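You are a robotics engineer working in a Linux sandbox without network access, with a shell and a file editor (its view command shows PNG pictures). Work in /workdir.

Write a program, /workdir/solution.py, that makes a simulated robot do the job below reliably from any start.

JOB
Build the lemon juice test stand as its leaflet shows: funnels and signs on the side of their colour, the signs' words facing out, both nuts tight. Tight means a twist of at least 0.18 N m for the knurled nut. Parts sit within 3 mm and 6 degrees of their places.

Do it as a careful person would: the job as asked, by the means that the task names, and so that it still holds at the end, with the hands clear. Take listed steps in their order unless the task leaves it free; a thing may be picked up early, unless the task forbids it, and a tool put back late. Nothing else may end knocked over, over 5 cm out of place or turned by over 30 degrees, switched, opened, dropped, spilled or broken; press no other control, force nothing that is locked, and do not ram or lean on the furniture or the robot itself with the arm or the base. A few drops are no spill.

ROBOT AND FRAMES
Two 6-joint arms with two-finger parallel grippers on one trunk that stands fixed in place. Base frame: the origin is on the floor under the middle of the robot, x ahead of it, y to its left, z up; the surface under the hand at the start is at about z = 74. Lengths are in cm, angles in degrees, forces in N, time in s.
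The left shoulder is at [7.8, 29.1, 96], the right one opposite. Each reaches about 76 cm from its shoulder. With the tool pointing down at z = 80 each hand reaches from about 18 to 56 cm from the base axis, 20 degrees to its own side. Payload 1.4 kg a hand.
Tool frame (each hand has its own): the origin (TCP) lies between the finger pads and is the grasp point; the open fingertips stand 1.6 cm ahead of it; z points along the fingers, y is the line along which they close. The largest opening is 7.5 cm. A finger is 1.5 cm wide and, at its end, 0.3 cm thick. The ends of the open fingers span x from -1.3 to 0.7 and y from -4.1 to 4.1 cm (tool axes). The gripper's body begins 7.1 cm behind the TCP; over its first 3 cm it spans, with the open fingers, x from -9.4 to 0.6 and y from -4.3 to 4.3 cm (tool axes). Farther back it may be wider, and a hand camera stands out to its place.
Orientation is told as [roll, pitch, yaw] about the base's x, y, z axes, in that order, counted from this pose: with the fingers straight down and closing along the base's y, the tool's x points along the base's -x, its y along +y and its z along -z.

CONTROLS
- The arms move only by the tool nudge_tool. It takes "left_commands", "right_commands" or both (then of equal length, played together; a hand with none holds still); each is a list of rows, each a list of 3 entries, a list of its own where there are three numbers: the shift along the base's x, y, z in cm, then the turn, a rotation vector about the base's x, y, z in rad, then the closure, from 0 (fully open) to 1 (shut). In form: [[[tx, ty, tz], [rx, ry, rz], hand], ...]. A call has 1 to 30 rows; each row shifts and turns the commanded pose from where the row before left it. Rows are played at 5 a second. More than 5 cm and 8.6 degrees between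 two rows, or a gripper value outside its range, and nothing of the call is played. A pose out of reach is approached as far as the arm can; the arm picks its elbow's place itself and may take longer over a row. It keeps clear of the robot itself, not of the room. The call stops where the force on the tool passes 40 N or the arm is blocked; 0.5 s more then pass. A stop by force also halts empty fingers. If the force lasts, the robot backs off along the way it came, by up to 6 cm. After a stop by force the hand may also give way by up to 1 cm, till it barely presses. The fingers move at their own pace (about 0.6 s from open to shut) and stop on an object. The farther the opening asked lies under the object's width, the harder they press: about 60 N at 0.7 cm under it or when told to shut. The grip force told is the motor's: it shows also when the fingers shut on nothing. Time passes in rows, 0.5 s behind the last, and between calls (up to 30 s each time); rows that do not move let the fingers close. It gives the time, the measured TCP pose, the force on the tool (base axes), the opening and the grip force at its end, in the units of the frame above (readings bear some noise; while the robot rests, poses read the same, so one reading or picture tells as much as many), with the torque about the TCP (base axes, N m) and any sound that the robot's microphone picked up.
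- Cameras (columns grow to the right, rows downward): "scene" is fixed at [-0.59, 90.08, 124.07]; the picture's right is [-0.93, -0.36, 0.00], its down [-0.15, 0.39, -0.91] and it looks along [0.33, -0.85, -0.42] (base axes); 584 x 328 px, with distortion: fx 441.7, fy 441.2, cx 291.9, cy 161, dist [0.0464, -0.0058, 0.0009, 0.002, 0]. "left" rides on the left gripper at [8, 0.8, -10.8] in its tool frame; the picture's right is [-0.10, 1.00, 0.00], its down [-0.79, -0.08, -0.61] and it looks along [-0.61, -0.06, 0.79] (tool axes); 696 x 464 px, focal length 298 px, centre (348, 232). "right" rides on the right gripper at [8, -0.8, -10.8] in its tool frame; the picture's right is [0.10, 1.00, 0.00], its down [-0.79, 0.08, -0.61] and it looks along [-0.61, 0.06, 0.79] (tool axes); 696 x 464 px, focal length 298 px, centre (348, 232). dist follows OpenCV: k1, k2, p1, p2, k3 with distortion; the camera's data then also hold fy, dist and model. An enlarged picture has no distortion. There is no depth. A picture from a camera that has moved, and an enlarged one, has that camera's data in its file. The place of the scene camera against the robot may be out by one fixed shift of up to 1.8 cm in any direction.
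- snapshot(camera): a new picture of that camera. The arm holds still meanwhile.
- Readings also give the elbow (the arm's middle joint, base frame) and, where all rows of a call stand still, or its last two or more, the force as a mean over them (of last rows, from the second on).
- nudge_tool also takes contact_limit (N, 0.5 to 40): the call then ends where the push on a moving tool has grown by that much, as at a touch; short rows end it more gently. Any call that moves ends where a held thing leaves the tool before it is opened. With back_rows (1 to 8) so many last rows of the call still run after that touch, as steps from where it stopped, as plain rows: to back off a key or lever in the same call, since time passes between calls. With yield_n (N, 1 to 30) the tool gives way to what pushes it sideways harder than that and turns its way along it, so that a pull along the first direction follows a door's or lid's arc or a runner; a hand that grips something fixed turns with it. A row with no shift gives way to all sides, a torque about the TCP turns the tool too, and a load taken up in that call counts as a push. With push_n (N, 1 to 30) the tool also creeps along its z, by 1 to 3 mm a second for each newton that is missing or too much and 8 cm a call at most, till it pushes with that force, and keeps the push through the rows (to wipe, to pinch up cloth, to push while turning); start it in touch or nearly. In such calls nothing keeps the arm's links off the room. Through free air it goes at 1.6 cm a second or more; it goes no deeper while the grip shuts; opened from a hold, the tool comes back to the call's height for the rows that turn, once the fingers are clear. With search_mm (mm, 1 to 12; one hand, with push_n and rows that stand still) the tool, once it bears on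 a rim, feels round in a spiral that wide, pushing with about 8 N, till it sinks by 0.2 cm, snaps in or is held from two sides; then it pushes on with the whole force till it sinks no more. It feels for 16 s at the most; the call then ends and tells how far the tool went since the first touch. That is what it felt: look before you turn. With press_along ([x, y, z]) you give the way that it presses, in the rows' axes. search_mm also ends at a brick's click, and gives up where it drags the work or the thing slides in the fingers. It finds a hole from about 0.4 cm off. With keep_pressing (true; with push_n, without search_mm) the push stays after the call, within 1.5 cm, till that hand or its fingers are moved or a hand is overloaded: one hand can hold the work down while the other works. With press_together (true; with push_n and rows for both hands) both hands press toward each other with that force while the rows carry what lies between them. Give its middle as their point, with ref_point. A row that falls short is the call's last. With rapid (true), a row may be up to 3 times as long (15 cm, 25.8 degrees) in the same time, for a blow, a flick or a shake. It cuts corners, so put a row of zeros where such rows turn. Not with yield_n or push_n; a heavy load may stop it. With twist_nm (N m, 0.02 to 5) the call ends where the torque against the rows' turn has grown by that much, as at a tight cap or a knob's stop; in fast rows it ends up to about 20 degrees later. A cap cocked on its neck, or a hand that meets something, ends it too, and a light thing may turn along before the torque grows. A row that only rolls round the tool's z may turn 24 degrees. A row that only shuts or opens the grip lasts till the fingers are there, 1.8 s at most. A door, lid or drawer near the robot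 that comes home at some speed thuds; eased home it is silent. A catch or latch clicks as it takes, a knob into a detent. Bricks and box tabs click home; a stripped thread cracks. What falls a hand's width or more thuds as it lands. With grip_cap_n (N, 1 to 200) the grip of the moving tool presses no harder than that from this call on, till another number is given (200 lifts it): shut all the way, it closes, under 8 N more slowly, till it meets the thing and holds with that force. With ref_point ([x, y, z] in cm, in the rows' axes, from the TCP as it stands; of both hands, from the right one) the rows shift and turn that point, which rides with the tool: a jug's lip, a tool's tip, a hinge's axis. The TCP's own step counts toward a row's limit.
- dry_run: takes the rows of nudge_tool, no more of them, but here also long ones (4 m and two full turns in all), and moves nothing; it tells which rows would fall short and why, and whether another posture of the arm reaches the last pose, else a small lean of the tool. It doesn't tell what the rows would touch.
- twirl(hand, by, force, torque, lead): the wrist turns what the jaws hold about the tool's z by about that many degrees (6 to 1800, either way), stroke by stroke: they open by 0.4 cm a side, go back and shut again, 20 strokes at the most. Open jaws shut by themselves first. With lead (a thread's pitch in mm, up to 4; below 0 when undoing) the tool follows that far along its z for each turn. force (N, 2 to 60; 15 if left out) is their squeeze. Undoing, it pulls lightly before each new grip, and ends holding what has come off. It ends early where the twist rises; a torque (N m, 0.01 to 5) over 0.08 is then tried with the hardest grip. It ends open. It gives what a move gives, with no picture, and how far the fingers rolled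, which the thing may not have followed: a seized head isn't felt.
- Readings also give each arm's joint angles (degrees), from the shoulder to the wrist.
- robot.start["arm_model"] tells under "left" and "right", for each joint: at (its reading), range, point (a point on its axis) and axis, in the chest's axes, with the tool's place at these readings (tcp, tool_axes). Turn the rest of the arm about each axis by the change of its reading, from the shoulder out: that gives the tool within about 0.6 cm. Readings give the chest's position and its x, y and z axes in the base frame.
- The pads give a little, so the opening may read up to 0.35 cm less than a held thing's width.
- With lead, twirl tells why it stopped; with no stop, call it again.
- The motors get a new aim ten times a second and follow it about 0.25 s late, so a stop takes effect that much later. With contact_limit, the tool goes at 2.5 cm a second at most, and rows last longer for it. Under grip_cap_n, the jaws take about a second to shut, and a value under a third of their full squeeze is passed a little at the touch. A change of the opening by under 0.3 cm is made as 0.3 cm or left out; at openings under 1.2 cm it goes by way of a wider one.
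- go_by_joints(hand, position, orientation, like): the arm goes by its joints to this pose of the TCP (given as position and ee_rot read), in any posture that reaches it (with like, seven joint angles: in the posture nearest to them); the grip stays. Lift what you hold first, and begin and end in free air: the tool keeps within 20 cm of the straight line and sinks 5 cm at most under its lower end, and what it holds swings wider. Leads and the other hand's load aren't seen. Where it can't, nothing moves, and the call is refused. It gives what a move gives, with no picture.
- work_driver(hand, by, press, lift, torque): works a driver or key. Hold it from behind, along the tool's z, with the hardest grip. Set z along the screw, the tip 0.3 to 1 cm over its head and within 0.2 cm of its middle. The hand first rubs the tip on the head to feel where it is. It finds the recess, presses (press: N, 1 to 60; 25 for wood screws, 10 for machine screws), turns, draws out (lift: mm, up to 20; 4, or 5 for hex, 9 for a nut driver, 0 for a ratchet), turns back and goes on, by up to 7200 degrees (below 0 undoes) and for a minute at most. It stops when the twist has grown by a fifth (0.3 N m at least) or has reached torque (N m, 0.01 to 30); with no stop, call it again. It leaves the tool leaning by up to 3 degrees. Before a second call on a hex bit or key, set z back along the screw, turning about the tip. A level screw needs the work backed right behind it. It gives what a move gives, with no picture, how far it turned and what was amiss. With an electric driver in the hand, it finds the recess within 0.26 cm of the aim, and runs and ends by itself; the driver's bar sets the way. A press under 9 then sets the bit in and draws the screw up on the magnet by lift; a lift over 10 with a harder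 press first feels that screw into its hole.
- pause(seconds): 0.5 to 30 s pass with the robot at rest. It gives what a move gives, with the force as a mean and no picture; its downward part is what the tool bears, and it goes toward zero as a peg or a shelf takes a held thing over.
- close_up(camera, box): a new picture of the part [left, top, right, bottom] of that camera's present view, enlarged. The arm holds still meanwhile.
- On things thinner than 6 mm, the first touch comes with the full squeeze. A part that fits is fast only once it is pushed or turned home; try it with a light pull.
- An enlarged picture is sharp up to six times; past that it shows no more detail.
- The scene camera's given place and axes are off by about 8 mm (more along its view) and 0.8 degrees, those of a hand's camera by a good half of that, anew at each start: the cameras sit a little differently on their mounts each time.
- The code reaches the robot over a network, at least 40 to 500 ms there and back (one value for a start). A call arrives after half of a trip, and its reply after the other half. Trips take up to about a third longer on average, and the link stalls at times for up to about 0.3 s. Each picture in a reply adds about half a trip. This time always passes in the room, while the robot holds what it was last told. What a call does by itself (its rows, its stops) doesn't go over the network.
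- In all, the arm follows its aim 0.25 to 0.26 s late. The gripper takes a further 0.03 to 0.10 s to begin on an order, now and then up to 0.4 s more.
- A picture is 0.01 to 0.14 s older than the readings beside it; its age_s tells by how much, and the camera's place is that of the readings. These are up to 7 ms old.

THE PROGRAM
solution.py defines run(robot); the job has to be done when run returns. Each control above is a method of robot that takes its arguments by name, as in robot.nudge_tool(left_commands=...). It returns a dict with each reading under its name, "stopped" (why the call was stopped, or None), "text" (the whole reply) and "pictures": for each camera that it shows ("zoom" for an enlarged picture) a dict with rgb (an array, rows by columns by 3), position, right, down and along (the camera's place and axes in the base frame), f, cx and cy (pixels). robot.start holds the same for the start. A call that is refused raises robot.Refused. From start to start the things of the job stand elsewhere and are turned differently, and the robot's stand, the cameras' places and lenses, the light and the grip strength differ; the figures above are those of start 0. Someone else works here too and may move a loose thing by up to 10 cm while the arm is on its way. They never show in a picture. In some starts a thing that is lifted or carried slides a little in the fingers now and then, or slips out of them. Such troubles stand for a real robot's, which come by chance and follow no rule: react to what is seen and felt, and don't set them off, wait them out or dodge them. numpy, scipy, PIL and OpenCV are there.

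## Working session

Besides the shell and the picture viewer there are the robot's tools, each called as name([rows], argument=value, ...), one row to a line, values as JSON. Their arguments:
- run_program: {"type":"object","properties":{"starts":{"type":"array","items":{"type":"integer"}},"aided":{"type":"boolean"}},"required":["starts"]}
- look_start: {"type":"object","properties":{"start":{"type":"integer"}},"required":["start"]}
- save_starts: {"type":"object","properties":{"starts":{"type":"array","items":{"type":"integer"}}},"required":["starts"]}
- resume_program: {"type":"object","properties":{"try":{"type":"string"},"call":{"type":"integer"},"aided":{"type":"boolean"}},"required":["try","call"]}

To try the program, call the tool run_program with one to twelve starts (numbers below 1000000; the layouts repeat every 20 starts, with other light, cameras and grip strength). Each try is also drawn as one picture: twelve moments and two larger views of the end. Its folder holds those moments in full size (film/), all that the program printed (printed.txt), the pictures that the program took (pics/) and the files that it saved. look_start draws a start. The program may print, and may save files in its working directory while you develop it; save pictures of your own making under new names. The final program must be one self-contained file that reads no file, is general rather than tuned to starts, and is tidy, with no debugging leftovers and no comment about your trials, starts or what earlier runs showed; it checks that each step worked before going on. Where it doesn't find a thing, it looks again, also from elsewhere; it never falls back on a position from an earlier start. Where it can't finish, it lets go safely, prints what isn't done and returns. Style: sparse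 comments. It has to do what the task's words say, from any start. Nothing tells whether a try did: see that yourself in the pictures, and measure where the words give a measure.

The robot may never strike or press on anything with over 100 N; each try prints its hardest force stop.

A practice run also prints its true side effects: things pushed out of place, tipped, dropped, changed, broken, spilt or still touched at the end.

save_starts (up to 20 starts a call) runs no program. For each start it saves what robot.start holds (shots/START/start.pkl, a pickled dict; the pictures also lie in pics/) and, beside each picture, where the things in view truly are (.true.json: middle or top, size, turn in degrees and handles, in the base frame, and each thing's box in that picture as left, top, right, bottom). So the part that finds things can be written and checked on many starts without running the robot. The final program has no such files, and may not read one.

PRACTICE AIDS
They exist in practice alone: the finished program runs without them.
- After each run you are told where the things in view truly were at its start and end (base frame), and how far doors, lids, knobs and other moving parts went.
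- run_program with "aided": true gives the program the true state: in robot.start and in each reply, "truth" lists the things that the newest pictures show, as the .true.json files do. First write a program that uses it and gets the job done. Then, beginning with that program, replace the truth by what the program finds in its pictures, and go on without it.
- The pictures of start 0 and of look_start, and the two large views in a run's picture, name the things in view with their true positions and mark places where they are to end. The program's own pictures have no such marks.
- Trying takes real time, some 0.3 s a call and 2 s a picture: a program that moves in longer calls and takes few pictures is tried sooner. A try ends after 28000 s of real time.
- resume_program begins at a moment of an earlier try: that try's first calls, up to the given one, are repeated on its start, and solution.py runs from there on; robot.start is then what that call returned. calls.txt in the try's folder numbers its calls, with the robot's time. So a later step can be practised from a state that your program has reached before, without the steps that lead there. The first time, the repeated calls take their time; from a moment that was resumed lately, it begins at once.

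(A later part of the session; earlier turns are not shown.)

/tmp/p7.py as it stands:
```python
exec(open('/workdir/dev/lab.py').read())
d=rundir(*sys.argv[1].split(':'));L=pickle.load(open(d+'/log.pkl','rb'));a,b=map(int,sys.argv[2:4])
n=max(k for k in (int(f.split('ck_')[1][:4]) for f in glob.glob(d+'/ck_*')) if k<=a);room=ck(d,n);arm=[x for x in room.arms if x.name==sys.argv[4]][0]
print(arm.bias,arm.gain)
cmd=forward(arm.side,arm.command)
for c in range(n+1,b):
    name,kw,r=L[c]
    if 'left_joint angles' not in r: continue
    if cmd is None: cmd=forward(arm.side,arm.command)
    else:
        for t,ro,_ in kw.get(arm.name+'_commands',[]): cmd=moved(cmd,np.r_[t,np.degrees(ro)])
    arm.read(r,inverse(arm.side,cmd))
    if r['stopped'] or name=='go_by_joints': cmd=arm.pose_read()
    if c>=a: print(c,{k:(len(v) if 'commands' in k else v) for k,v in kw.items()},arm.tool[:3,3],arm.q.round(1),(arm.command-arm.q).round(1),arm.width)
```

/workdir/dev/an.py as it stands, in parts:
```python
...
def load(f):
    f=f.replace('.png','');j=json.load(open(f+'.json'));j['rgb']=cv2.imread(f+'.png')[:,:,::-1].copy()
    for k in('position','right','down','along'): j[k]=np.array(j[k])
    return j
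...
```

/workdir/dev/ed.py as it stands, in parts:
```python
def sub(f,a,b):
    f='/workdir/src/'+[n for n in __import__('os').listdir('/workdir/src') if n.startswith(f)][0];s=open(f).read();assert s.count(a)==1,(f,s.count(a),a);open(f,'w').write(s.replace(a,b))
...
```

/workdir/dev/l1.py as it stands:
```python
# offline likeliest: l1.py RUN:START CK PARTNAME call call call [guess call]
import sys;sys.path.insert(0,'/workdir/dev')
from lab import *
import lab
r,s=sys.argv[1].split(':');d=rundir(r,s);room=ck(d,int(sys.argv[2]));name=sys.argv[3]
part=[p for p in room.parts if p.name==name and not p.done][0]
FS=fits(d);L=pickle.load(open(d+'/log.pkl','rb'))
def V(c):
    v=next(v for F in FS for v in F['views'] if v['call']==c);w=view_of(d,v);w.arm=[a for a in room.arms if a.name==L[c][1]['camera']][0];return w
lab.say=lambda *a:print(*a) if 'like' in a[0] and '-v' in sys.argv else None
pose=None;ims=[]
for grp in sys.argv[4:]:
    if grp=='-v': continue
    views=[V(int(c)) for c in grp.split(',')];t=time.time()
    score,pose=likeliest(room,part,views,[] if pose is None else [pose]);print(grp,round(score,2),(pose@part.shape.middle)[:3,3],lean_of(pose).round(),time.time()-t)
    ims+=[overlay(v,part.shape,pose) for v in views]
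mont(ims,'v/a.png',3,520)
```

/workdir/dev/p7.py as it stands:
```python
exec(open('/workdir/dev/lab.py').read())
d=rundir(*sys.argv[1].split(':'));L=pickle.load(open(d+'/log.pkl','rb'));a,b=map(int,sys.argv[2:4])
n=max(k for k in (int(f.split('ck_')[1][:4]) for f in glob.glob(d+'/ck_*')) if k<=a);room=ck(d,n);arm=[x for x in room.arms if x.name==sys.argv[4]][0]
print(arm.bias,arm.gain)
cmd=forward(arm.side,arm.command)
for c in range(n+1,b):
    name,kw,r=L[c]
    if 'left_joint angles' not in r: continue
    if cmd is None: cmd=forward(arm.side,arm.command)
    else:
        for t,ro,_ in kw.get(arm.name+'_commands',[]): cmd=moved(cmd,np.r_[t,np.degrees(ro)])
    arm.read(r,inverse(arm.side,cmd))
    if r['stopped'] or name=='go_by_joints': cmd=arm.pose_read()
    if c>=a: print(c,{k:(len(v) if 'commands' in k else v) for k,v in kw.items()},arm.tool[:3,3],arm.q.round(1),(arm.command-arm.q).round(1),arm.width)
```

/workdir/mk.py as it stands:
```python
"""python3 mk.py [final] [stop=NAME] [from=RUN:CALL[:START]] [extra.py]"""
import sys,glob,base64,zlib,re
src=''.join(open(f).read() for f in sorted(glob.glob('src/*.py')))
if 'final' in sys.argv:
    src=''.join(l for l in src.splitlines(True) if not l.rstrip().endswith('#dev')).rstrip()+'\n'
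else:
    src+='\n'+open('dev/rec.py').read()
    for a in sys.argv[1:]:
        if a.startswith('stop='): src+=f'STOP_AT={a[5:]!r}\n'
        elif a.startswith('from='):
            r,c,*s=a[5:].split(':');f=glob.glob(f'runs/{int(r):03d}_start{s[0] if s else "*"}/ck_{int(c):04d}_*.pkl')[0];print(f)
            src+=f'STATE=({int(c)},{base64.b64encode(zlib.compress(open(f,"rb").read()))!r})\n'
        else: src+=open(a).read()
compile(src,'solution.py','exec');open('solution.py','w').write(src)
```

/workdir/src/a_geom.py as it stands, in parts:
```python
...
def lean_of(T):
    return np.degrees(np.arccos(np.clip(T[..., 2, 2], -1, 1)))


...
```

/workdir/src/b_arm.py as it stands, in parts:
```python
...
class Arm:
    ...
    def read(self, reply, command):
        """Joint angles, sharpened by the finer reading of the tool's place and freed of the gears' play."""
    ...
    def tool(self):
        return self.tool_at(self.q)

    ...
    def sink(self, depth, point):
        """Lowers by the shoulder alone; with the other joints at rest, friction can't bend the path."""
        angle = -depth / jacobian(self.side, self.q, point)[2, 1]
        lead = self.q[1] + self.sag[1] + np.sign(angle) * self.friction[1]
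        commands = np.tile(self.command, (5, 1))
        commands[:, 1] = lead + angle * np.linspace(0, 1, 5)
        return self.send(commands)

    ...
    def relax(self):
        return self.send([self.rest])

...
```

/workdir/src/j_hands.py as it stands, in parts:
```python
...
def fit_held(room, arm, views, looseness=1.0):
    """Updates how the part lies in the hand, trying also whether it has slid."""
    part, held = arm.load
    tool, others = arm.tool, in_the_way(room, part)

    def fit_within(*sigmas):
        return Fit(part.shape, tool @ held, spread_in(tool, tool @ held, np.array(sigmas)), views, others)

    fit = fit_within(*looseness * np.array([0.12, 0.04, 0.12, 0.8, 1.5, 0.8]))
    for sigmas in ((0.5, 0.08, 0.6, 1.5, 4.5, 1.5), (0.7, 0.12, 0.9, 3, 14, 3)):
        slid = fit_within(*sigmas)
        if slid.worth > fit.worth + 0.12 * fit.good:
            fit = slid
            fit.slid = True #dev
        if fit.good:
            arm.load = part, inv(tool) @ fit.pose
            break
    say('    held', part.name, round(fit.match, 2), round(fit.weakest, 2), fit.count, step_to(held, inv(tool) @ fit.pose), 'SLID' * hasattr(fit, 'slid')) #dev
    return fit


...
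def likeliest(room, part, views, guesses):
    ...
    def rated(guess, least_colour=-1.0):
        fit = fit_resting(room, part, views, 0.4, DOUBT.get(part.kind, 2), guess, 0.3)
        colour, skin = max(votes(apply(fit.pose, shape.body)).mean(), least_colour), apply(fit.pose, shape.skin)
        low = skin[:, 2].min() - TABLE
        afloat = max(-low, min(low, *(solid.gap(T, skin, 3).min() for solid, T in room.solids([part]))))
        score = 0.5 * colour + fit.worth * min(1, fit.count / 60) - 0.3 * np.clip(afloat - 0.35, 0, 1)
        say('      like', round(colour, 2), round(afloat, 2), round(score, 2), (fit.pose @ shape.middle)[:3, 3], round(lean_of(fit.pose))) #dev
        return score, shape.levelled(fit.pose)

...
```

```bash
cd /workdir && python3 dev/p7.py 50:153 1112 1160 right | cut -c1-190; grep -n "go_by" runs/050_start153/calls.txt | tail -3
```

```text
[ 0.    0.11 -0.21  0.03 -0.11 -0.01] [1.16 1.01 1.03 1.14 1.1  1.01]
1112 {'left_commands': 21} [ 29.08 -38.2  105.26] [-16.   -5.6  92.5  80.3   0.4 -16.1] [-0.7 -0.7  0.2  1.2  0.8 -1. ] 3.25
1113 {'right_commands': 23} [ 48.54 -43.4   79.76] [-22.6  28.5 127.8 -24.5 -17.4 -12.6] [-0.9  1.5  0.8 -1.8 -1.4  0.7] 3.25
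1115 {'right_commands': 12} [ 49.15 -41.72  79.51] [-11.7  28.9 128.5 -26.4  12.8  13.9] [ 0.5  1.4  0.6 -1.6  0.9  1. ] 3.25
1117 {'right_commands': 10} [ 52.   -43.19  77.06] [-13.1  37.7 120.8 -28.   11.4  12.6] [-1.   1.6 -1.5 -1.6 -1.6 -0.9] 3.25
1118 {'right_commands': 1} [ 52.04 -43.2   77.09] [-13.1  37.7 120.7 -28.   11.4  12.6] [-0.5 -0.2 -0.3  0.  -0.2 -0.1] 3.25
1119 {'right_commands': 3} [ 51.96 -43.42  77.13] [-13.   37.7 120.7 -28.   12.4  12.6] [-0.6 -0.2 -0.3  0.  -0.9 -0.1] 3.25
1120 {'right_commands': 5} [ 51.88 -43.41  76.93] [-13.   37.9 120.7 -28.1  12.5  12.6] [-0.6  1.6 -0.3  0.1 -0.9 -0.1] 3.25
1121 {'right_commands': 1, 'grip_cap_n': 25} [ 51.89 -43.39  76.9 ] [-13.   38.  120.7 -28.   12.4  12.6] [-0.6  1.5 -0.3  0.  -0.9 -0.1] 1.25
1123 {'right_commands': 7} [ 51.6  -43.32  78.92] [-13.   34.  120.2 -22.4  12.5  12.6] [-0.5 -2.4 -1.2  1.  -0.2 -0. ] 1.25
1125 {'right_commands': 30} [ 58.6   -3.71 101.16] [30.7 45.7 42.6 46.5 20.2 21. ] [ 0.3  1.4 -2.4 -0.4  1.2  0.8] 1.25
1126 {'right_commands': 6} [62.11 -1.41 94.57] [30.9 57.1 37.7 39.  20.6 21.3] [ 0.   1.7 -1.7 -2.1  0.8  0.4] 1.25
1127 {'right_commands': 6} [63.05 -1.48 96.54] [30.4 57.2 34.5 39.  20.2 20.8] [-0.9 -3.3  1.5 -2.2 -1.4 -1.1] 1.25
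1129 {'right_commands': 11} [62.19 -2.05 93.64] [30.3 55.1 43.6 34.8 20.2 20.6] [-0.9 -3.   0.8 -2.4 -0.3 -1. ] 1.25
1130 {'right_commands': 1} [62.14 -1.93 93.64] [30.5 55.  43.8 34.7 20.3 20.7] [-0.6 -0.4 -0.6  0.  -0.2 -0. ] 1.25
1131 {'right_commands': 3} [62.38 -2.17 93.79] [30.4 55.  43.8 34.2 21.1 20.7] [-0.5 -0.4 -0.6 -0.  -0.6 -0.1] 1.25
1132 {'right_commands': 3} [62.34 -2.1  93.79] [30.4 55.  43.8 34.2 20.9 20.7] [-0.5 -0.4 -0.6 -0.3 -0.1 -0.1] 1.25
1133 {'right_commands': 3} [62.41 -2.06 93.83] [30.4 55.  43.8 34.  20.9 20.7] [-0.5 -0.4 -0.6 -0.  -0.1 -0.1] 1.25
1135 {'right_commands': 1} [62.4  -2.03 93.86] [30.4 55.  43.7 34.1 20.9 20.7] [-0.5 -0.5 -0.3 -0.2 -0.2 -0. ] 1.25
1136 {'right_commands': 3} [62.41 -2.02 93.87] [30.4 55.  43.7 34.1 20.7 20.7] [-0.5 -0.5 -0.3 -0.2 -0.  -0. ] 1.25
1137 {'right_commands': 3} [62.42 -1.95 93.95] [30.4 55.  43.6 34.1 20.5 20.7] [-0.5 -0.5 -0.2 -0.2  0.  -0. ] 1.25
1138 {'right_commands': 3} [62.42 -1.96 94.03] [30.4 55.  43.5 34.2 20.5 20.4] [-0.5 -0.4 -0.1 -0.3 -0.   0.1] 1.25
1139 {'right_commands': 5} [62.48 -1.94 92.75] [30.4 56.6 42.8 34.4 20.5 20.5] [-0.5  1.3  0.6 -0.5 -0.   0. ] 1.25
1140 {'right_commands': 5} [62.48 -1.9  92.84] [30.4 56.7 42.4 34.7 20.5 20.5] [-0.5 -0.7  2.2 -3.3 -0.1 -0. ] 1.25
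1141 {'right_commands': 8} [62.5  -1.88 92.72] [30.4 56.8 42.4 34.6 20.5 20.5] [-0.5  3.1  1.6  2.5 -0.7 -0.1] 1.25
1143 {'right_commands': 2} [62.63 -1.73 93.65] [30.5 56.9 40.6 35.6 20.6 20.6] [-0.5 -0.5  1.4 -1.2 -0.2 -0.1] 1.25
1144 {'right_commands': 1} [62.71 -1.72 93.83] [30.5 56.9 40.3 35.7 20.6 20.6] [-0.5 -0.5  1.7 -1.2 -0.3 -0.1] 3.16
1145 {'right_commands': 10} [59.86 -1.59 96.76] [32.2 47.5 51.1 34.  22.1 21.9] [ 0.6 -3.   1.7 -2.   0.9  0.9] 3.16
1147 {'right_commands': 9} [56.82 -1.64 99.61] [34.  39.7 58.  35.2 23.2 23.6] [ 0.7 -2.7  1.5  1.3  1.3  0.7] 3.16
1148 {'right_commands': 21} [ 50.35  -9.71 100.09] [ 27.2  41.1  43.9  73.6  -2.4 -41.2] [-0.9  1.4 -1.2  1.6 -1.6 -1.3] 3.16
1150 {'right_commands': 22} [50.15 -2.88 98.03] [36.8 46.6 40.9 67.8 25.4 37.4] [ 0.7  0.6  1.  -2.4  1.4  0.9] 3.16
1152 {'right_commands': 12} [47.79  8.82 93.64] [51.  49.1 52.4 48.2 41.8 65.6] [ 0.3 -2.9  2.2 -2.6  0.9  0.4] 3.16
1154 {'right_commands': 22} [ 58.6   -6.8  101.73] [ 22.7  39.3  51.8  43.1  -9.2 -20.3] [-0.8 -2.6  1.1 -1.8 -1.7 -1. ] 3.16
1156 {'right_commands': 20} [ 55.73  -4.94 100.94] [29.9 45.9 38.3 60.6 21.2 45.5] [0.6 0.9 0.6 0.2 1.2 0.8] 3.16
1158 {'right_commands': 8} [ 50.69   2.   103.3 ] [41.6 39.7 46.8 55.8 31.8 51.5] [ 0.6 -3.4  2.8 -2.8  1.3  0.8] 3.16
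937:937 1950.7 s go_by_joints
960:960 1996.3 s go_by_joints
984:984 2045.7 s go_by_joints
```

```bash
cd /workdir && cat > dev/q1.py <<'E'
import pickle,glob,numpy as np,sys
np.set_printoptions(precision=2,suppress=True,linewidth=200)
out=[]
for d in sorted(glob.glob('runs/0[45][0-9]_start*')):
    if int(d[5:8])<int(sys.argv[1]): continue
    try: L=pickle.load(open(d+'/log.pkl','rb'))
    except Exception: continue
    for h in ('left','right'):
        S=[(c,a,r) for c,(n,a,r) in enumerate(L) if n=='nudge_tool' and h+'_commands' in a]
        for i in range(2,len(S)-1):
            c,a,r=S[i];p=S[i-1];pp=S[i-2]
            if a[h+'_commands'][-1][2]<1 and p[1][h+'_commands'][-1][2]==1 and len(p[1][h+'_commands'])<=2 and not 2.1<p[2][h+'_grip_width']<2.7 and 'twist_nm' not in pp[1]:
                z=[x[2][h+'_position'] for x in (pp,p,S[i])]
                out.append((d[5:],h,c,p[2][h+'_grip_width'],np.subtract(z[1],z[0]),np.subtract(z[2],z[1]),r[h+'_joint angles'][3]))
dz=np.array([o[4][2] for o in out]);print(len(dz),np.percentile(dz,[1,10,50,90,97,99,100]))
for o in out:
    if o[4][2]>0.35 : print(*o)
E
python3 dev/q1.py 47
```

```text
741 [-0.14 -0.03  0.09  0.19  0.27  0.35  1.22]
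047_start93 right 1032 0.0 [ 0.12 -0.08  0.58] [ 0.02 -0.04  0.03] 63.7
048_start111 left 153 5.54 [0.03 0.04 0.5 ] [-0.01 -0.03  0.02] 42.1
049_start120 right 854 4.7 [0.12 0.08 0.62] [-0.01 -0.02  0.01] 52.8
049_start131 left 341 6.5 [0.06 0.02 0.38] [ 0.05 -0.01  0.04] 48.7
050_start133 left 355 4.29 [ 0.08 -0.04  0.35] [ 0.19 -0.11  0.35] 56.8
050_start145 right 995 1.24 [0.08 0.04 0.56] [0.   0.   0.02] 57.3
050_start153 left 281 4.29 [0.14 0.03 0.36] [ 0.   -0.03  0.03] 55.9
050_start153 right 1144 1.25 [0.2  0.18 1.22] [0.07 0.01 0.18] 40.4
```

```bash
cd /workdir && cat dev/rec.py dev/h1.py dev/ed.py; cat dev/tr.sh
```

```text
import pickle, time, base64, zlib, traceback, io
np.set_printoptions(precision=2, suppress=True, linewidth=220)
def say(*a):
    print(*[str(x).replace('array(','').replace('np.float64','') for x in a],file=open('say.txt','a'))
class Rec:
    def __init__(s,robot,base=0):
        s._r=robot;s.start=robot.start;s.Refused=robot.Refused;s.log=[None]*base+[('start',{},s.strip(robot.start))];s.t=0;s.views=[]
    def strip(s,r):
        r=dict(r)
        if 'pictures' in r: r['pictures']={k:{a:b for a,b in p.items() if a!='rgb'} for k,p in r['pictures'].items()}
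        return r
    def __getattr__(s,name):
        if name.startswith('__'): raise AttributeError(name)
        def f(**kw):
            try: r=getattr(s._r,name)(**kw)
            except s.Refused as e:
                s.log.append((name,kw,{'refused':str(e)}));say('   REFUSED',len(s.log)-1,e);raise
            s.log.append((name,kw,s.strip(r)));s.t=r.get('time_s',s.t);s.last=r
            if r.get('stopped'): say('   STOP',len(s.log)-1,r['stopped'])
            for l in r.get('text','').split('\n'):
                if 'sound' in l or 'heard' in l: say('   SOUND',len(s.log)-1,l)
            return r
        return f
    def save(s): pickle.dump(s.log,open('log.pkl','wb'))
class _P(pickle.Pickler):
    def persistent_id(s,o):
        if isinstance(o,type) and globals().get(o.__name__) is o and o.__module__==Room.__module__: return ('c',o.__name__)
        if type(o).__name__=='Rec': return ('r',)
        if isinstance(o,Shape):
            for k,v in SHAPES.items():
                if v is o: return ('s',k)
def dumps(o):
    b=io.BytesIO();_P(b).dump(o);return b.getvalue()
def loads(data,robot):
    class U(pickle.Unpickler):
        def persistent_load(s,p): return robot if p[0]=='r' else globals()[p[1]] if p[0]=='c' else SHAPES[p[1]]
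    return U(io.BytesIO(data)).load()
class Halt(BaseException): pass
STOP_AT=None;STATE=None
def checkpoint(room,name):
    n=len(room.robot.log)-1
    open(f'ck_{n:04d}_{name}.pkl','wb').write(dumps(room));say('CK',n,name,room.robot.t,round(time.time()-T0),round(time.process_time()))
    if name==STOP_AT: raise Halt()
T0=time.time()
_Fit=Fit
class Fit(_Fit):
    def __init__(s,shape,guess,spread,views,others=(),*a,**k):
        super().__init__(shape,guess,spread,views,others,*a,**k)
        kind=[n for n,v in SHAPES.items() if v is shape]
        if kind and REC and all(hasattr(v,'call') for v in views):
            with open('fits.pkl','ab') as f: f.write(dumps(dict(kind=kind[0],guess=guess,spread=s.spread,pose=s.pose,match=s.match,others=[(o.corners,T) for o,T in others],views=[dict(call=v.call,f=v.f,centre=v.centre,pose=v.pose,hands=[(o.corners,T) for o,T in v.hands]) for v in views])))
_look=Room.look
def _looked(room,arm,points=None):
    v=_look(room,arm,points);v.call=len(room.robot.log)-1;cv2.imwrite(f'p{v.call}.png',v.rgb[:,:,::-1]);return v
Room.look=_looked
REC=None
_run=run
def run(robot):
    global REC
    REC=r=Rec(robot,STATE[0] if STATE else 0)
    try:
        if STATE: resumed(loads(zlib.decompress(base64.b64decode(STATE[1])),r))
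        else: _run(r)
    except Halt: pass
    except Exception:
        say(traceback.format_exc());print(traceback.format_exc()[-600:])
    finally: r.save()
def truth(*names):
    for l in REC.log[:-6:-1]:
        if l and l[2].get('truth'):
            T=l[2]['truth'];T=T['things'] if isinstance(T,dict) and 'things' in T else T
            say('    TRUE',[tuple(v for k,v in t.items() if k not in('box','size','foot_top_z')) for t in T if any(n in t['name'] for n in names)]);return
def fresh(room):
    room.arms[0].mate,room.arms[1].mate=room.arms[::-1]
    for p in room.parts: p.shape=SHAPES[p.kind];p.margin=getattr(p,'margin',.85)
    for a in room.arms:
        if not hasattr(a,'gain'): a.gain,a.bias,a.threshold=np.ones(6),np.zeros(6),np.full((2,6),1.35)
def resumed(room):
    fresh(room)
    try: look_ahead(room) if not room.seats[0].done else None;build(room)
    except (Trouble,Lost): say(traceback.format_exc())
    withdraw(room)

NAMES=dict(sign='sign',glass='glass',post='square post',bridge='bridge',nut='nut',funnel='funnel',sieve='sieve',cone='cone')
def true_of(part):
    seen={}
    for l in REC.log[::-1][:14]:
        if l and l[2].get('truth'):
            c=[t for t in l[2]['truth'] if NAMES[part.kind] in t['name'] and (part.colour==part.kind or part.colour in t['name'])]
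            c=[t for t in c if all(norm(np.array(t['centre'])-(p.pose@p.shape.middle)[:3,3])>2.2 for p in ROOM.parts if p is not part and p.kind==part.kind)]
            if c: return min(c,key=lambda t:norm(np.array(t['centre'])-(part.pose@part.shape.middle)[:3,3]))
def tumble(room,part,rng):
    places=free_poses(room,part,margin=5) or free_poses(room,part)
    for _ in range(4):
        if room.holder(part): break
        step_on(room,part,places)
    arm=room.holder(part)
    if not arm: raise Trouble('not picked')
    lo,hi=[(20,60),(60,110),(60,110),(125,180)][rng.integers(4)]
    P=np.array([places[i][:3,3] for i in rng.integers(len(places),size=6000)]);P[:,0]=np.maximum(P[:,0],room.table[0]+10)
    poses=shift(*(P+[0,0,1]*rng.uniform(6,16,(6000,1))).T);poses[:,:3,:3]=Rotation.random(6000,random_state=int(rng.integers(1e6))).as_matrix();poses=poses@inv(part.shape.middle)
    q=arm.joints(poses@inv(arm.load[1]));ok=leeway(q)>3;poses,q=poses[ok],q[ok]
    ok=room.clearance(arm,q,arm.opening,arm.load)>2.6;poses,q=poses[ok],q[ok];L=lean_of(poses)
    k=np.argmin(np.maximum(np.maximum(lo-L,L-hi),0)+0.3*np.maximum(180-lean_of(arm.tool_at(q))-70,0))
    room.park(arm.mate);room.travel(arm,q[k]);part.pose,arm.load=arm.tool@arm.load[1],None;arm.grip(FULL_OPENING)
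    say('TUMBLE',len(REC.log),part.name,round(L[k]),part.pose[:3,3])
    recover(room,arm,part,[])
def _run(robot):
    global ROOM
    ROOM=room=Room(robot)
    room.seats=[Seat(room,kind,side) for kind in ("sign","glass","post","bridge","nut","funnel","sieve","cone") for side in ((0,) if kind=="bridge" else (1,-1))]
    survey(room);find_missing(room);checkpoint(room,'survey')
    rng=np.random.default_rng(int(abs(robot.start['left_position'][0])*1000))
    todo=[[p for p in room.parts if p.kind==k][rng.integers(1 if k=='bridge' else 2)] for k in KINDS]
    for part in todo:
        try:
            try: tumble(room,part,rng)
            finally:
                t=true_of(part);say('FOUND',len(REC.log),part.name,(part.pose@part.shape.middle)[:3,3],round(lean_of(part.pose)),round(yaw_of(part.pose)),part.keyed,'true',t and (t['centre'],t['tilt'],t['yaw']))
                checkpoint(room,'found_'+part.kind)
            seat=[s for s in room.seats if s.kind=='sign' and s.colour==part.colour][0] if part.kind=='sign' else None
            if lean_of(part.pose)<1 and not seat: say('RESCUE',part.name,'stands');continue
            for n in range(12):
                if step_on(room,part,[seat.pose()] if seat else free_poses(room,part),seat): break
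            else: raise Trouble('12 steps')
            part.done=bool(seat);t=true_of(part);say('RESCUE',part.name,'ok',n+1,t and (t['centre'],t['tilt'],t['yaw']))
        except (Trouble,Lost) as e:
            say('RESCUE',part.name,'FAILED',len(REC.log),e);t=true_of(part)
            arm=room.holder(part)
            if arm:
                with contextlib.suppress(Trouble): room.park(arm)
                arm.load=None;arm.grip(FULL_OPENING)
            elif t and t['centre'][2]>70: part.pose=standing(*t['centre'][:2],TABLE,t['yaw'])
    withdraw(room)
KINDS=['nut','cone','sieve','funnel','post','glass','sign','bridge']
def sub(f,a,b):
    f='/workdir/src/'+[n for n in __import__('os').listdir('/workdir/src') if n.startswith(f)][0];s=open(f).read();assert s.count(a)==1,(f,s.count(a),a);open(f,'w').write(s.replace(a,b))
def between(f,a,z,b):
    """replaces from the start of a up to the start of z (None: end of file)"""
    f='/workdir/src/'+[n for n in __import__('os').listdir('/workdir/src') if n.startswith(f)][0];s=open(f).read();assert s.count(a)==1,(f,s.count(a),a);i=s.index(a);j=s.index(z,i+1) if z else len(s);open(f,'w').write(s[:i]+b+s[j:])
for d in runs/$1_start*; do echo "== ${d##*_} $(grep -ac probe $d/say.txt) probes"; grep -a "TROUBLE\|DROP\|MISSED\|found again\|Error\|False$\|REFUSED\|SOUND\|STOP" $d/say.txt | grep -av "twist\|torque" | cut -c1-110 | uniq -c | head -${2:-8}; done
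```

```bash
cd /workdir && cat src/g_find.py
```

```text
# ---------------------------------------------------------------- finding things by colour

ANY = 9.0
# Ranges of log red/green, log blue/green and log green, each less that of the table's wood.
COLOURS = dict(
    table=((-0.05, 0.07), (-0.12, 0.07), (-ANY, ANY)),
    red=((0.35, ANY), (-0.15, ANY), (-ANY, ANY)),
    blue=((-ANY, -0.3), (0.45, ANY), (-ANY, ANY)),
    cone=((-ANY, -0.03), (-ANY, -0.4), (-ANY, ANY)),
    nut=((-0.12, 0.45), (-ANY, -0.14), (-ANY, ANY)),
    bridge=((0.03, 0.26), (0.02, 0.28), (-1.3, -0.15)),
    post=((0.08, 0.32), (-0.12, 0.24), (-ANY, -0.22)),
    sieve=((-0.27, -0.1), (0.2, 0.45), (-0.9, ANY)),
    slab=((-0.27, -0.1), (0.2, 0.45), (-0.9, ANY)),
    glass=((-0.24, -0.025), (0.05, 0.4), (-0.8, ANY)))
COLOURS["rack"] = COLOURS["table"]
RACK_SIGNS, RACK_POSTS = (4.4, -3.15, 1.4), (3.6, 2.65, 0.4)
DICE = np.random.default_rng(0)


def likeness(tint, colour):
    low, high = np.array(COLOURS[colour], np.float32).T
    return np.clip(0.5 + (np.minimum(tint - low, high - tint) / np.float32([0.03, 0.04, 0.2])).min(-1), 0, 1)


def wood_of(views):
    points = grid(np.arange(36, 62, 1.5), np.arange(-42, 52, 1.5), [TABLE])
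    tints = []
    for view in views:
        uv = view.project(points)
        tints.append(chroma(sample(view.rgb, uv[view.inside(uv) & view.sees(points, view.hands, 0.5)])))
    return np.median(np.vstack(tints), 0)


def uncovered(view, solids, area=None):
    """1 where the picture shows none of the solids, none of the hands and nothing beyond the area."""
    mask = np.ones(view.rgb.shape[:2], np.uint8)
    if area:
        v, u = np.indices(mask.shape)
        rays = np.dstack([u - view.centre[0], v - view.centre[1], np.full(u.shape, view.f)]) @ view.pose[:3, :3].T
        x, y, _ = (view.eye + rays * (TABLE - view.eye[2]) / np.minimum(rays[..., 2:], -1)).transpose(2, 0, 1)
        mask[(x < area[0]) | (x > area[1]) | (y < area[2]) | (y > area[3])] = 0
    for solid, T in view.hands + solids:
        corners = apply(T, solid.corners)
        if apply(view.inverse, corners)[:, 2].max() > 1:
            cv2.fillConvexPoly(mask, cv2.convexHull(view.project(corners).round().astype(np.int32)), 0)
    mask[[0, -1]] = mask[:, [0, -1]] = 0
    return cv2.erode(mask, np.ones((5, 5))).astype(np.float32)


class Poll:
    """Asks the views that have a point in sight whether they see a colour there."""

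    def __init__(self, views, colour, solids, area=None):
        self.views, self.maps = views, []
        for view in views:
            mask = uncovered(view, solids, area)
            self.maps.append(np.dstack([likeness(chroma(view.smooth()) - view.arm.wood, colour) * mask, mask]))

    def __call__(self, points):
        """The share of the views that do, and the number of views."""
        both = sum(sample(m, np.clip(v.project(points), -9, 999)) for v, m in zip(self.views, self.maps))
        return both[..., 0] / (both[..., 1] + 0.05), both[..., 1]

    def share(self, points):
        share, seen = self(points)
        return (share * seen).sum() / seen.sum() if seen.sum() >= 3 else np.nan


def peaks(poll, spots, area, solids, count, apart):
    """The likeliest places (score, x, y) in an area for a thing with these spots of colour."""
    xs, ys = np.arange(area[0], area[1], 0.5), np.arange(area[2], area[3], 0.5)
    cells = grid(xs, ys, [TABLE])
    likely = poll(cells[:, None] + spots[::len(spots) // 3 + 1])[0].mean(1) > 0.15
    score = np.zeros(len(cells))
    if likely.any():
        share, seen = poll(cells[likely, None] + spots)
        score[likely] = (share.mean(1) - 0.5 * share.std(1)) * (seen.mean(1) > 0.7)
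    for solid, T in solids:
        score[solid.distance(apply(inv(T), cells + [0, 0, 1])) < 0.6] = 0
    score = ndimage.gaussian_filter(score.reshape(len(xs), len(ys)), 1).ravel()
    found = []
    for _ in range(count):
        near = norm(cells - cells[score.argmax()]) < apart
        top = np.maximum(score - 0.85 * score.max(), 0) * near + 1e-12
        found.append((score.max(), *(top @ cells[:, :2] / top.sum())))
        score[near] = 0
    return found


def share_seen(view, shape, pose, solids):
    points = apply(pose, shape.outline(apply(inv(pose), view.eye))[::3, :3])
    return (view.inside(view.project(points)) & view.sees(points, view.hands + solids)).mean()


def best_views(views, shape, pose, solids, count):
    return sorted(views, key=lambda view: -share_seen(view, shape, pose, solids) ** 3 * view.scale(pose[:3, 3]))[:count]


def tab_yaw(poll, pose):
    yaws = np.arange(0, 360, 3.0)
    tab = grid((-0.4, 0.4), (-5.0, -5.8), [4.9])
    share, body = (poll(apply(standing(*pose[:3, 3], yaws), tab * [wide, 1, 1]))[0] for wide in (1, 4))
    return yaws[ndimage.gaussian_filter1d(share.mean(1) - 0.4 * body.mean(1), 1.5, mode="wrap").argmax()]


def find_bridge(views, area, solids):
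    xs, ys = np.arange(area[0], area[1], 0.4), np.arange(area[2], area[3], 0.4)
    cells = grid(xs, ys, [TABLE + BRIDGE_TOP])
    share, _ = Poll(views, "bridge", solids)(cells)
    labels, count = ndimage.label(ndimage.binary_opening(share.reshape(len(xs), len(ys)) > 0.5, iterations=2))
    labels, _ = ndimage.label(ndimage.binary_dilation(labels, iterations=5))
    inside = labels.ravel() * (share > 0.5)
    if not count or np.bincount(inside)[1:].max() < 300:
        return None
    points = cells[inside == np.bincount(inside)[1:].argmax() + 1, :2]
    middle, size, angle = cv2.minAreaRect(points.astype(np.float32))
    guess = standing(*middle, TABLE, angle + 90 * (size[1] > size[0]))
    fit = Fit(SHAPES["bridge"], guess, [0.5, 0.5, 0.05, 0, 0, 2], best_views(views, SHAPES["bridge"], guess, solids, 3), solids)
    return fit.pose if fit.match > 0.25 else None


def find_rack(views, area, solids):
    spots = grid([0], (-1.5, 0, 1.5), (3.0, 5.6))
    found = [peaks(Poll(views, colour, solids), spots, area, solids, 3, 5) for colour in ("red", "blue")]
    best = None
    for red, blue in itertools.product(*found):
        between = np.subtract(blue[1:], red[1:])
        if min(red[0], blue[0]) > 0.15 and abs(norm(between) - 2 * RACK_SIGNS[0]) < 2.5:
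            guess = standing(*np.add(red[1:], blue[1:]) / 2, TABLE, np.degrees(np.arctan2(*between[::-1])))
            guess = guess @ shift(y=-RACK_SIGNS[1])
            shape = joined(("rack", np.zeros(3)), *((kind, T[:3, 3]) for kind, _, T in rack_seats()))
            fit = Fit(shape, guess, [0.6, 0.8, 0.05, 0, 0, 5], best_views(views, shape, guess, solids, 4), solids)
            if fit.match > (best.match if best else 0.2):
                best = fit
    return best and best.pose


def rack_seats():
    return [(kind, colour, shift(s * x, y, z))
            for kind, colours, (x, y, z) in (("sign", ("red", "blue"), RACK_SIGNS), ("post", (None, None), RACK_POSTS))
            for s, colour in zip((-1, 1), colours)]


def find_table(views):
    """The table's bounds: front, back, right and left."""
    xs, ys = np.arange(10, 115, 0.5), np.arange(-80, 85, 0.5)
    share, _ = Poll(views, "table", [])(grid(xs, ys, [TABLE]))
    wood = ndimage.binary_opening(share.reshape(len(xs), len(ys)) > 0.45, iterations=2)
    rows, columns = xs[wood.sum(1) > 50], ys[wood.sum(0) > 30]
    return rows.min(), rows.max(), columns.min(), columns.max()


def find_leaflet(views, slab):
    """The leaflet's stand, found by its white lower edge on the wood."""
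    solids = Part("slab", slab).solids()
    paper, wood = Poll(views, "slab", solids), Poll(views, "table", solids)
    rim = [(y, 0.6) for y in range(-20, 21, 4)] + [(y, up) for y in (-20.3, 20.3) for up in (3, 6)]
    beside = [(y, -0.7) for y in range(-20, 21, 4)] + [(y, up) for y in (-22, 22) for up in (0.5, 2, 4)]
    rim, beside = (np.array([on_leaflet(*place) for place in places]) for places in (rim, beside))
    best = grid(slab[0, 3] + np.arange(6, 32), slab[1, 3] + np.arange(-24, 25, 2), np.arange(-24, 25, 4))
    for _ in range(2):
        poses = standing(best[:, 0], best[:, 1], TABLE, best[:, 2])
        score = paper(apply(poses, rim))[0].mean(1) + wood(apply(poses, beside))[0].mean(1)
        best = best[score.argmax()] + grid(np.arange(-1, 1.1, 0.25), np.arange(-3, 3.1, 0.5), np.arange(-4, 5))
    guess, shape = poses[score.argmax()], SHAPES["leaflet"]
    say('leaflet', score.max()) #dev
    return Fit(shape, guess, [0.4, 0.7, 0.1, 0, 0.7, 1], best_views(views, shape, guess, solids, 4), solids).pose


def find_loose(views, part, area, table, solids, count=1):
    """Poses at which upright parts like this one stand on the table."""
    shape, poses = part.shape, []
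    poll = Poll(views, part.colour, solids, table if part.kind == "glass" else None)
    for score, x, y in peaks(poll, shape.spots, area, solids, count + 2, 1.6 * shape.radius):
        guess = standing(x, y)
        if part.kind == "funnel":
            guess = standing(x, y, TABLE, tab_yaw(poll, guess))
        spread = [0.35, 0.35, 0.03, 0, 0, dict(funnel=4, cone=10).get(part.kind, 0)]
        fit = Fit(shape, guess, spread, best_views(views, shape, guess, solids, 3), solids)
        say('      cand', part.name, round(score, 2), round(fit.match, 2), round(fit.weakest, 2), fit.count, fit.pose[:2, 3]) #dev
        if score > 0.35 and fit.match > 0.27 and score + fit.match > 0.85:
            poses.append((score + fit.match, fit.pose))
    return [pose for _, pose in sorted(poses, key=lambda found: -found[0])[:count]]



def look_alike(colour, other):
    a, b = np.array(COLOURS[colour]), np.array(COLOURS[other])
    return (np.maximum(a[:, 0], b[:, 0]) < np.minimum(a[:, 1], b[:, 1])).all() and other != "rack"


def colour_votes(room, part, views):
    """A score for points: 1 where all views show the part's colour, below 0 where they show bare table."""
    twins = [p for p in room.parts if not look_alike(part.colour, p.colour)] + [part]
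    area = np.add(room.table, (1, -1, 1, -1)).tolist() if look_alike(part.colour, "slab") else None
    maps = []
    for view in views:
        like = likeness(chroma(view.smooth()) - view.arm.wood, part.colour)
        if part.kind == "funnel":
            like = np.maximum(like, ndimage.binary_fill_holes(like > 0.5))
        maps.append(like * uncovered(view, room.solids(twins) + room.fixtures, area)
                    - 0.5 * (1 - like) * uncovered(view, room.solids([part])))
    return lambda points: sum(sample(m, np.clip(v.project(points), -9, 999)) for v, m in zip(views, maps)) / len(views)


def any_attitudes(count):
    poses = np.tile(np.eye(4), (count, 1, 1))
    poses[:, :3, :3] = Rotation.from_quat(DICE.normal(size=(count, 4))).as_matrix()
    return poses


def tumbled(votes, shape, table, count, rests=None):
    """Unlike poses, in any attitude or resting on the table in one of the given ways, at which a shape gathers the most votes."""
    tries = 1500
    if rests is None:
        poses, free, heights = any_attitudes(tries), np.ones(6), TABLE + np.arange(0.4, 21, 1.0)
    else:
        poses, free = turn(Z, DICE.uniform(0, 360, tries)) @ DICE.choice(rests, tries) @ shape.middle, np.array([1, 1, 0, 0, 0, 1])
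        heights = [poses[:, 2, 3].mean()]
    cells = grid(np.arange(table[0] - 2, table[1], 0.8), np.arange(table[2], table[3], 0.8), heights)
    weights = np.maximum(votes(cells) - 0.25, 0).astype(float) ** 3
    if not weights.any():
        return []
    poses[:, :3, 3] = np.where(free[:3], DICE.choice(cells, tries, p=weights / weights.sum()), poses[:, :3, 3])
    body, scores = apply(inv(shape.middle), shape.body), np.full(tries, -np.inf)
    for size in np.geomspace(1, 0.1, 60):
        steps = DICE.normal(size=(tries, 6)) * size * DICE.random((tries, 1)) * free
        tried = shift(*(poses[:, :3, 3] + 0.3 * norm(body).max() * steps[:, :3]).T)
        tried[:, :3, :3] = Rotation.from_rotvec(0.5 * steps[:, 3:]).as_matrix() @ poses[:, :3, :3]
        height = apply(tried, body)[..., 2].min(1) - TABLE - 0.1
        tried[:, 2, 3] -= np.minimum(height, 0)
        score = votes(apply(tried, body)).mean(1) - 0.01 * np.clip(height, 0, 2)
        poses[score > scores], scores = tried[score > scores], np.maximum(score, scores)
    found = []
    while len(found) < count and scores.max() > 0.15:
        best = poses[scores.argmax()]
        found.append(best @ inv(shape.middle))
        along = (poses[:, :3, :3] * best[:3, :3]).sum(1) > 0.9
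        scores[(norm(poses[:, :3, 3] - best[:3, 3]) < 2) & along[:, Z] & (along[:, X] | (shape.period < 180))] = 0
    return found


def overturned(shape, pose):
    return pose @ shape.middle @ turn(X, 180) @ inv(shape.middle)


def spun(votes, shape, pose):
    """The turn about a shape's own axis at which it gathers the most votes."""
    poses = pose @ turn(Z, np.arange(-180, 180, 4.0))
    return poses[ndimage.gaussian_filter1d(votes(apply(poses, shape.skin)).mean(1), 1.5, mode="wrap").argmax()]


def laid_down(shape, pose):
    """The nearest pose at which a shape lies firmly on the table."""
    hull = Solid(apply(inv(shape.middle), shape.corners))
    firm = hull.distance(-hull.planes[:, :3] * hull.planes[:, 3:]) < 0.05
    normals = hull.planes[firm, :3] @ pose[:3, :3].T
    side = normals[normals[:, 2].argmin()]
    axis = np.cross(side, [0, 0, -1])
    tip = axis / max(norm(axis), 1e-9) * np.degrees(np.arccos(min(-side[2], 1)))
    pose = moved(pose @ shape.middle, np.r_[0, 0, 0, tip]) @ inv(shape.middle)
    return shift(z=TABLE - apply(pose, shape.corners)[:, 2].min()) @ pose


LEGIBLE = 0.07
SIGN_TURNS = SHAPES["sign"].middle @ turn(Y, [0, 0, 180, 180]) @ turn(Z, [0, 180, 0, 180]) @ inv(SHAPES["sign"].middle)


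def read_sign(room, view, pose):
    """Of a sign's four like poses the one that agrees with the face in view, and whether that face has the words."""
    image, eye = view.smooth().min(-1), apply(inv(pose), view.eye)

    def line(T, low, high):
        return apply(T, grid(np.arange(-2.0, 2.01, 0.05), [-0.2], np.linspace(low, high, 6)))

    def strokes(points):
        rows = sample(image, view.project(points)).reshape(-1, 6)
        return np.median(np.abs(rows - ndimage.gaussian_filter1d(rows, 6, axis=0))) / (rows.mean() + 25)

    opaque, words = room.solids([p for p in room.parts if p.kind in ("sign", "glass")]) + view.hands, line(pose, 3.1, 3.8)
    if abs(eye[Y]) < 0.3 * norm(eye) or (view.inside(view.project(words)) & view.sees(words, opaque)).mean() < 0.7:
        return pose, False
    scores = [strokes(line(T, 3.1, 3.8)) - strokes(line(T, 0.8, 1.5)) if apply(inv(T), view.eye)[Y] < 0 else LEGIBLE
              for T in pose @ SIGN_TURNS]
    say('    words', np.array(scores).round(3).tolist()) #dev
    return pose @ SIGN_TURNS[np.argmax(scores)], max(scores) > LEGIBLE
```

```bash
cd /workdir && python3 - <<'E'
exec(open('/workdir/dev/ed.py').read())
sub('j_','''        score = 0.5 * colour + fit.worth * min(1, fit.count / 60) - 0.3 * np.clip(afloat - 0.35, 0, 1)
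''','''        on_its_peg = part.kind == "sieve" and lean_of(fit.pose) > 165
        score = 0.5 * colour + fit.worth * min(1, fit.count / 60) - 0.3 * np.clip(afloat - 0.35 + on_its_peg, on_its_peg, 1)
''')
sub('j_','''    part, held = arm.load
    arm.relax()
    part.pose, arm.load''','''    (part, held), height = arm.load, arm.tool[2, 3]
    arm.relax()
    if arm.tool[2, 3] > height + 0.3:
        arm.sink(arm.tool[2, 3] - height - 0.1, held)
    part.pose, arm.load''')
E
python3 - <<'E'
exec(open('/workdir/dev/ed.py').read())
sub('j_','''        on_its_peg = part.kind == "sieve" and lean_of(fit.pose) > 165
        score = 0.5 * colour + fit.worth * min(1, fit.count / 60) - 0.3 * np.clip(afloat - 0.35 + on_its_peg, on_its_peg, 1)
''','''        on_its_peg = part.kind == "sieve" and lean_of(fit.pose) > 165
        unsteady = 1 if on_its_peg else np.clip(afloat - 0.35, 0, 1)
        score = 0.5 * colour + fit.worth * min(1, fit.count / 60) - 0.3 * unsteady
''')
E
cd /workdir; python3 dev/l1.py 50:135 978 sieve 1010,1012,1014 1016,1018,1020;  python3 dev/l1.py 50:153 1111 sieve 1149,1151,1153 1155,1157,1159; python3 mk.py
```

```text
1010,1012,1014 1.5 [37.21 -6.57 75.65] 0.0 12.593541860580444
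1016,1018,1020 1.23 [37.14 -6.54 75.7 ] 0.0 9.140970706939697
1149,1151,1153 0.58 [77.56 16.87 77.48] 58.0 7.720460653305054
1155,1157,1159 0.51 [83.42 22.24 75.19] 0.0 5.093229532241821
```

```bash
cd /workdir && cat mk.py && python3 mk.py from=50:1111:153
```

```text
"""python3 mk.py [final] [stop=NAME] [from=RUN:CALL[:START]] [extra.py]"""
import sys,glob,base64,zlib,re
src=''.join(open(f).read() for f in sorted(glob.glob('src/*.py')))
if 'final' in sys.argv:
    src=''.join(l for l in src.splitlines(True) if not l.rstrip().endswith('#dev')).rstrip()+'\n'
else:
    src+='\n'+open('dev/rec.py').read()
    for a in sys.argv[1:]:
        if a.startswith('stop='): src+=f'STOP_AT={a[5:]!r}\n'
        elif a.startswith('from='):
            r,c,*s=a[5:].split(':');f=glob.glob(f'runs/{int(r):03d}_start{s[0] if s else "*"}/ck_{int(c):04d}_*.pkl')[0];print(f)
            src+=f'STATE=({int(c)},{base64.b64encode(zlib.compress(open(f,"rb").read()))!r})\n'
        else: src+=open(a).read()
compile(src,'solution.py','exec');open('solution.py','w').write(src)
runs/050_start153/ck_1111_sieve1.pkl
```

resume_program(try="050_start153", call=1111)

```text
start 153: the program ran to its end; ended at 2519 s after 127 calls; force stops 0; side effects: none; picture: runs/051_start153/film.png
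truly, at the start (base frame, cm): marble slab middle [63.7, 3.2, 75.1], turned 94.0 degrees; funnel bridge middle [47.8, 8.5, 74.6], turned -77.0 degrees; square post middle [65.9, 32.9, 81.4], turned -93.0 degrees; test glass middle [42.6, 30.5, 77.8], turned 28.0 degrees; blue sign middle [59.7, 25.2, 77.7], turned -93.0 degrees; blue funnel middle [68.9, -35.6, 76.7], turned 107.0 degrees; pip sieve middle [52.6, -24.9, 75.6], turned -69.0 degrees; reamer cone middle [45.6, -13.4, 76.7], turned -91.0 degrees; square post middle [65.5, 25.7, 81.4], turned -93.0 degrees; test glass middle [52.3, 35.1, 77.8], turned -139.0 degrees; red sign middle [60.1, 34.0, 77.7], turned -93.0 degrees; red funnel middle [67.7, -22.1, 76.7], turned 124.0 degrees; pip sieve middle [52.7, -43.4, 75.6], turned 151.0 degrees; reamer cone middle [35.3, -4.6, 76.7], turned -138.0 degrees; knurled nut middle [52.6, 27.6, 74.8], turned -127.0 degrees; knurled nut middle [42.7, 43.1, 74.8], turned -141.0 degrees
truly, at the end (base frame, cm): marble slab middle [63.7, 3.2, 75.1], turned 94.0 degrees; funnel bridge middle [62.7, 3.1, 87.0], turned -86.0 degrees; square post middle [63.5, -9.3, 81.6], turned -179.0 degrees; test glass middle [63.1, -2.0, 79.3], turned 2.0 degrees; blue sign middle [68.6, -7.3, 77.5], turned 93.0 degrees; blue funnel middle [64.1, -2.0, 87.9], turned 97.0 degrees; pip sieve middle [62.5, 8.2, 91.2], turned 4.0 degrees; reamer cone middle [62.5, 8.2, 92.7], turned 4.0 degrees; square post middle [61.9, 15.6, 81.6], turned -88.0 degrees; test glass middle [62.4, 8.3, 79.3], turned -166.0 degrees; red sign middle [67.2, 14.3, 77.5], turned 93.0 degrees; red funnel middle [63.3, 8.3, 87.9], turned 95.0 degrees; pip sieve middle [63.2, -2.1, 91.2], turned -177.0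 degrees; reamer cone middle [63.3, -2.2, 92.7], turned -176.0 degrees; knurled nut middle [61.9, 15.6, 88.4], turned -173.0 degrees; knurled nut middle [63.5, -9.3, 88.4], turned 110.0 degrees
```

```bash
cd /workdir && python3 mk.py
```

```text
(no output)
```

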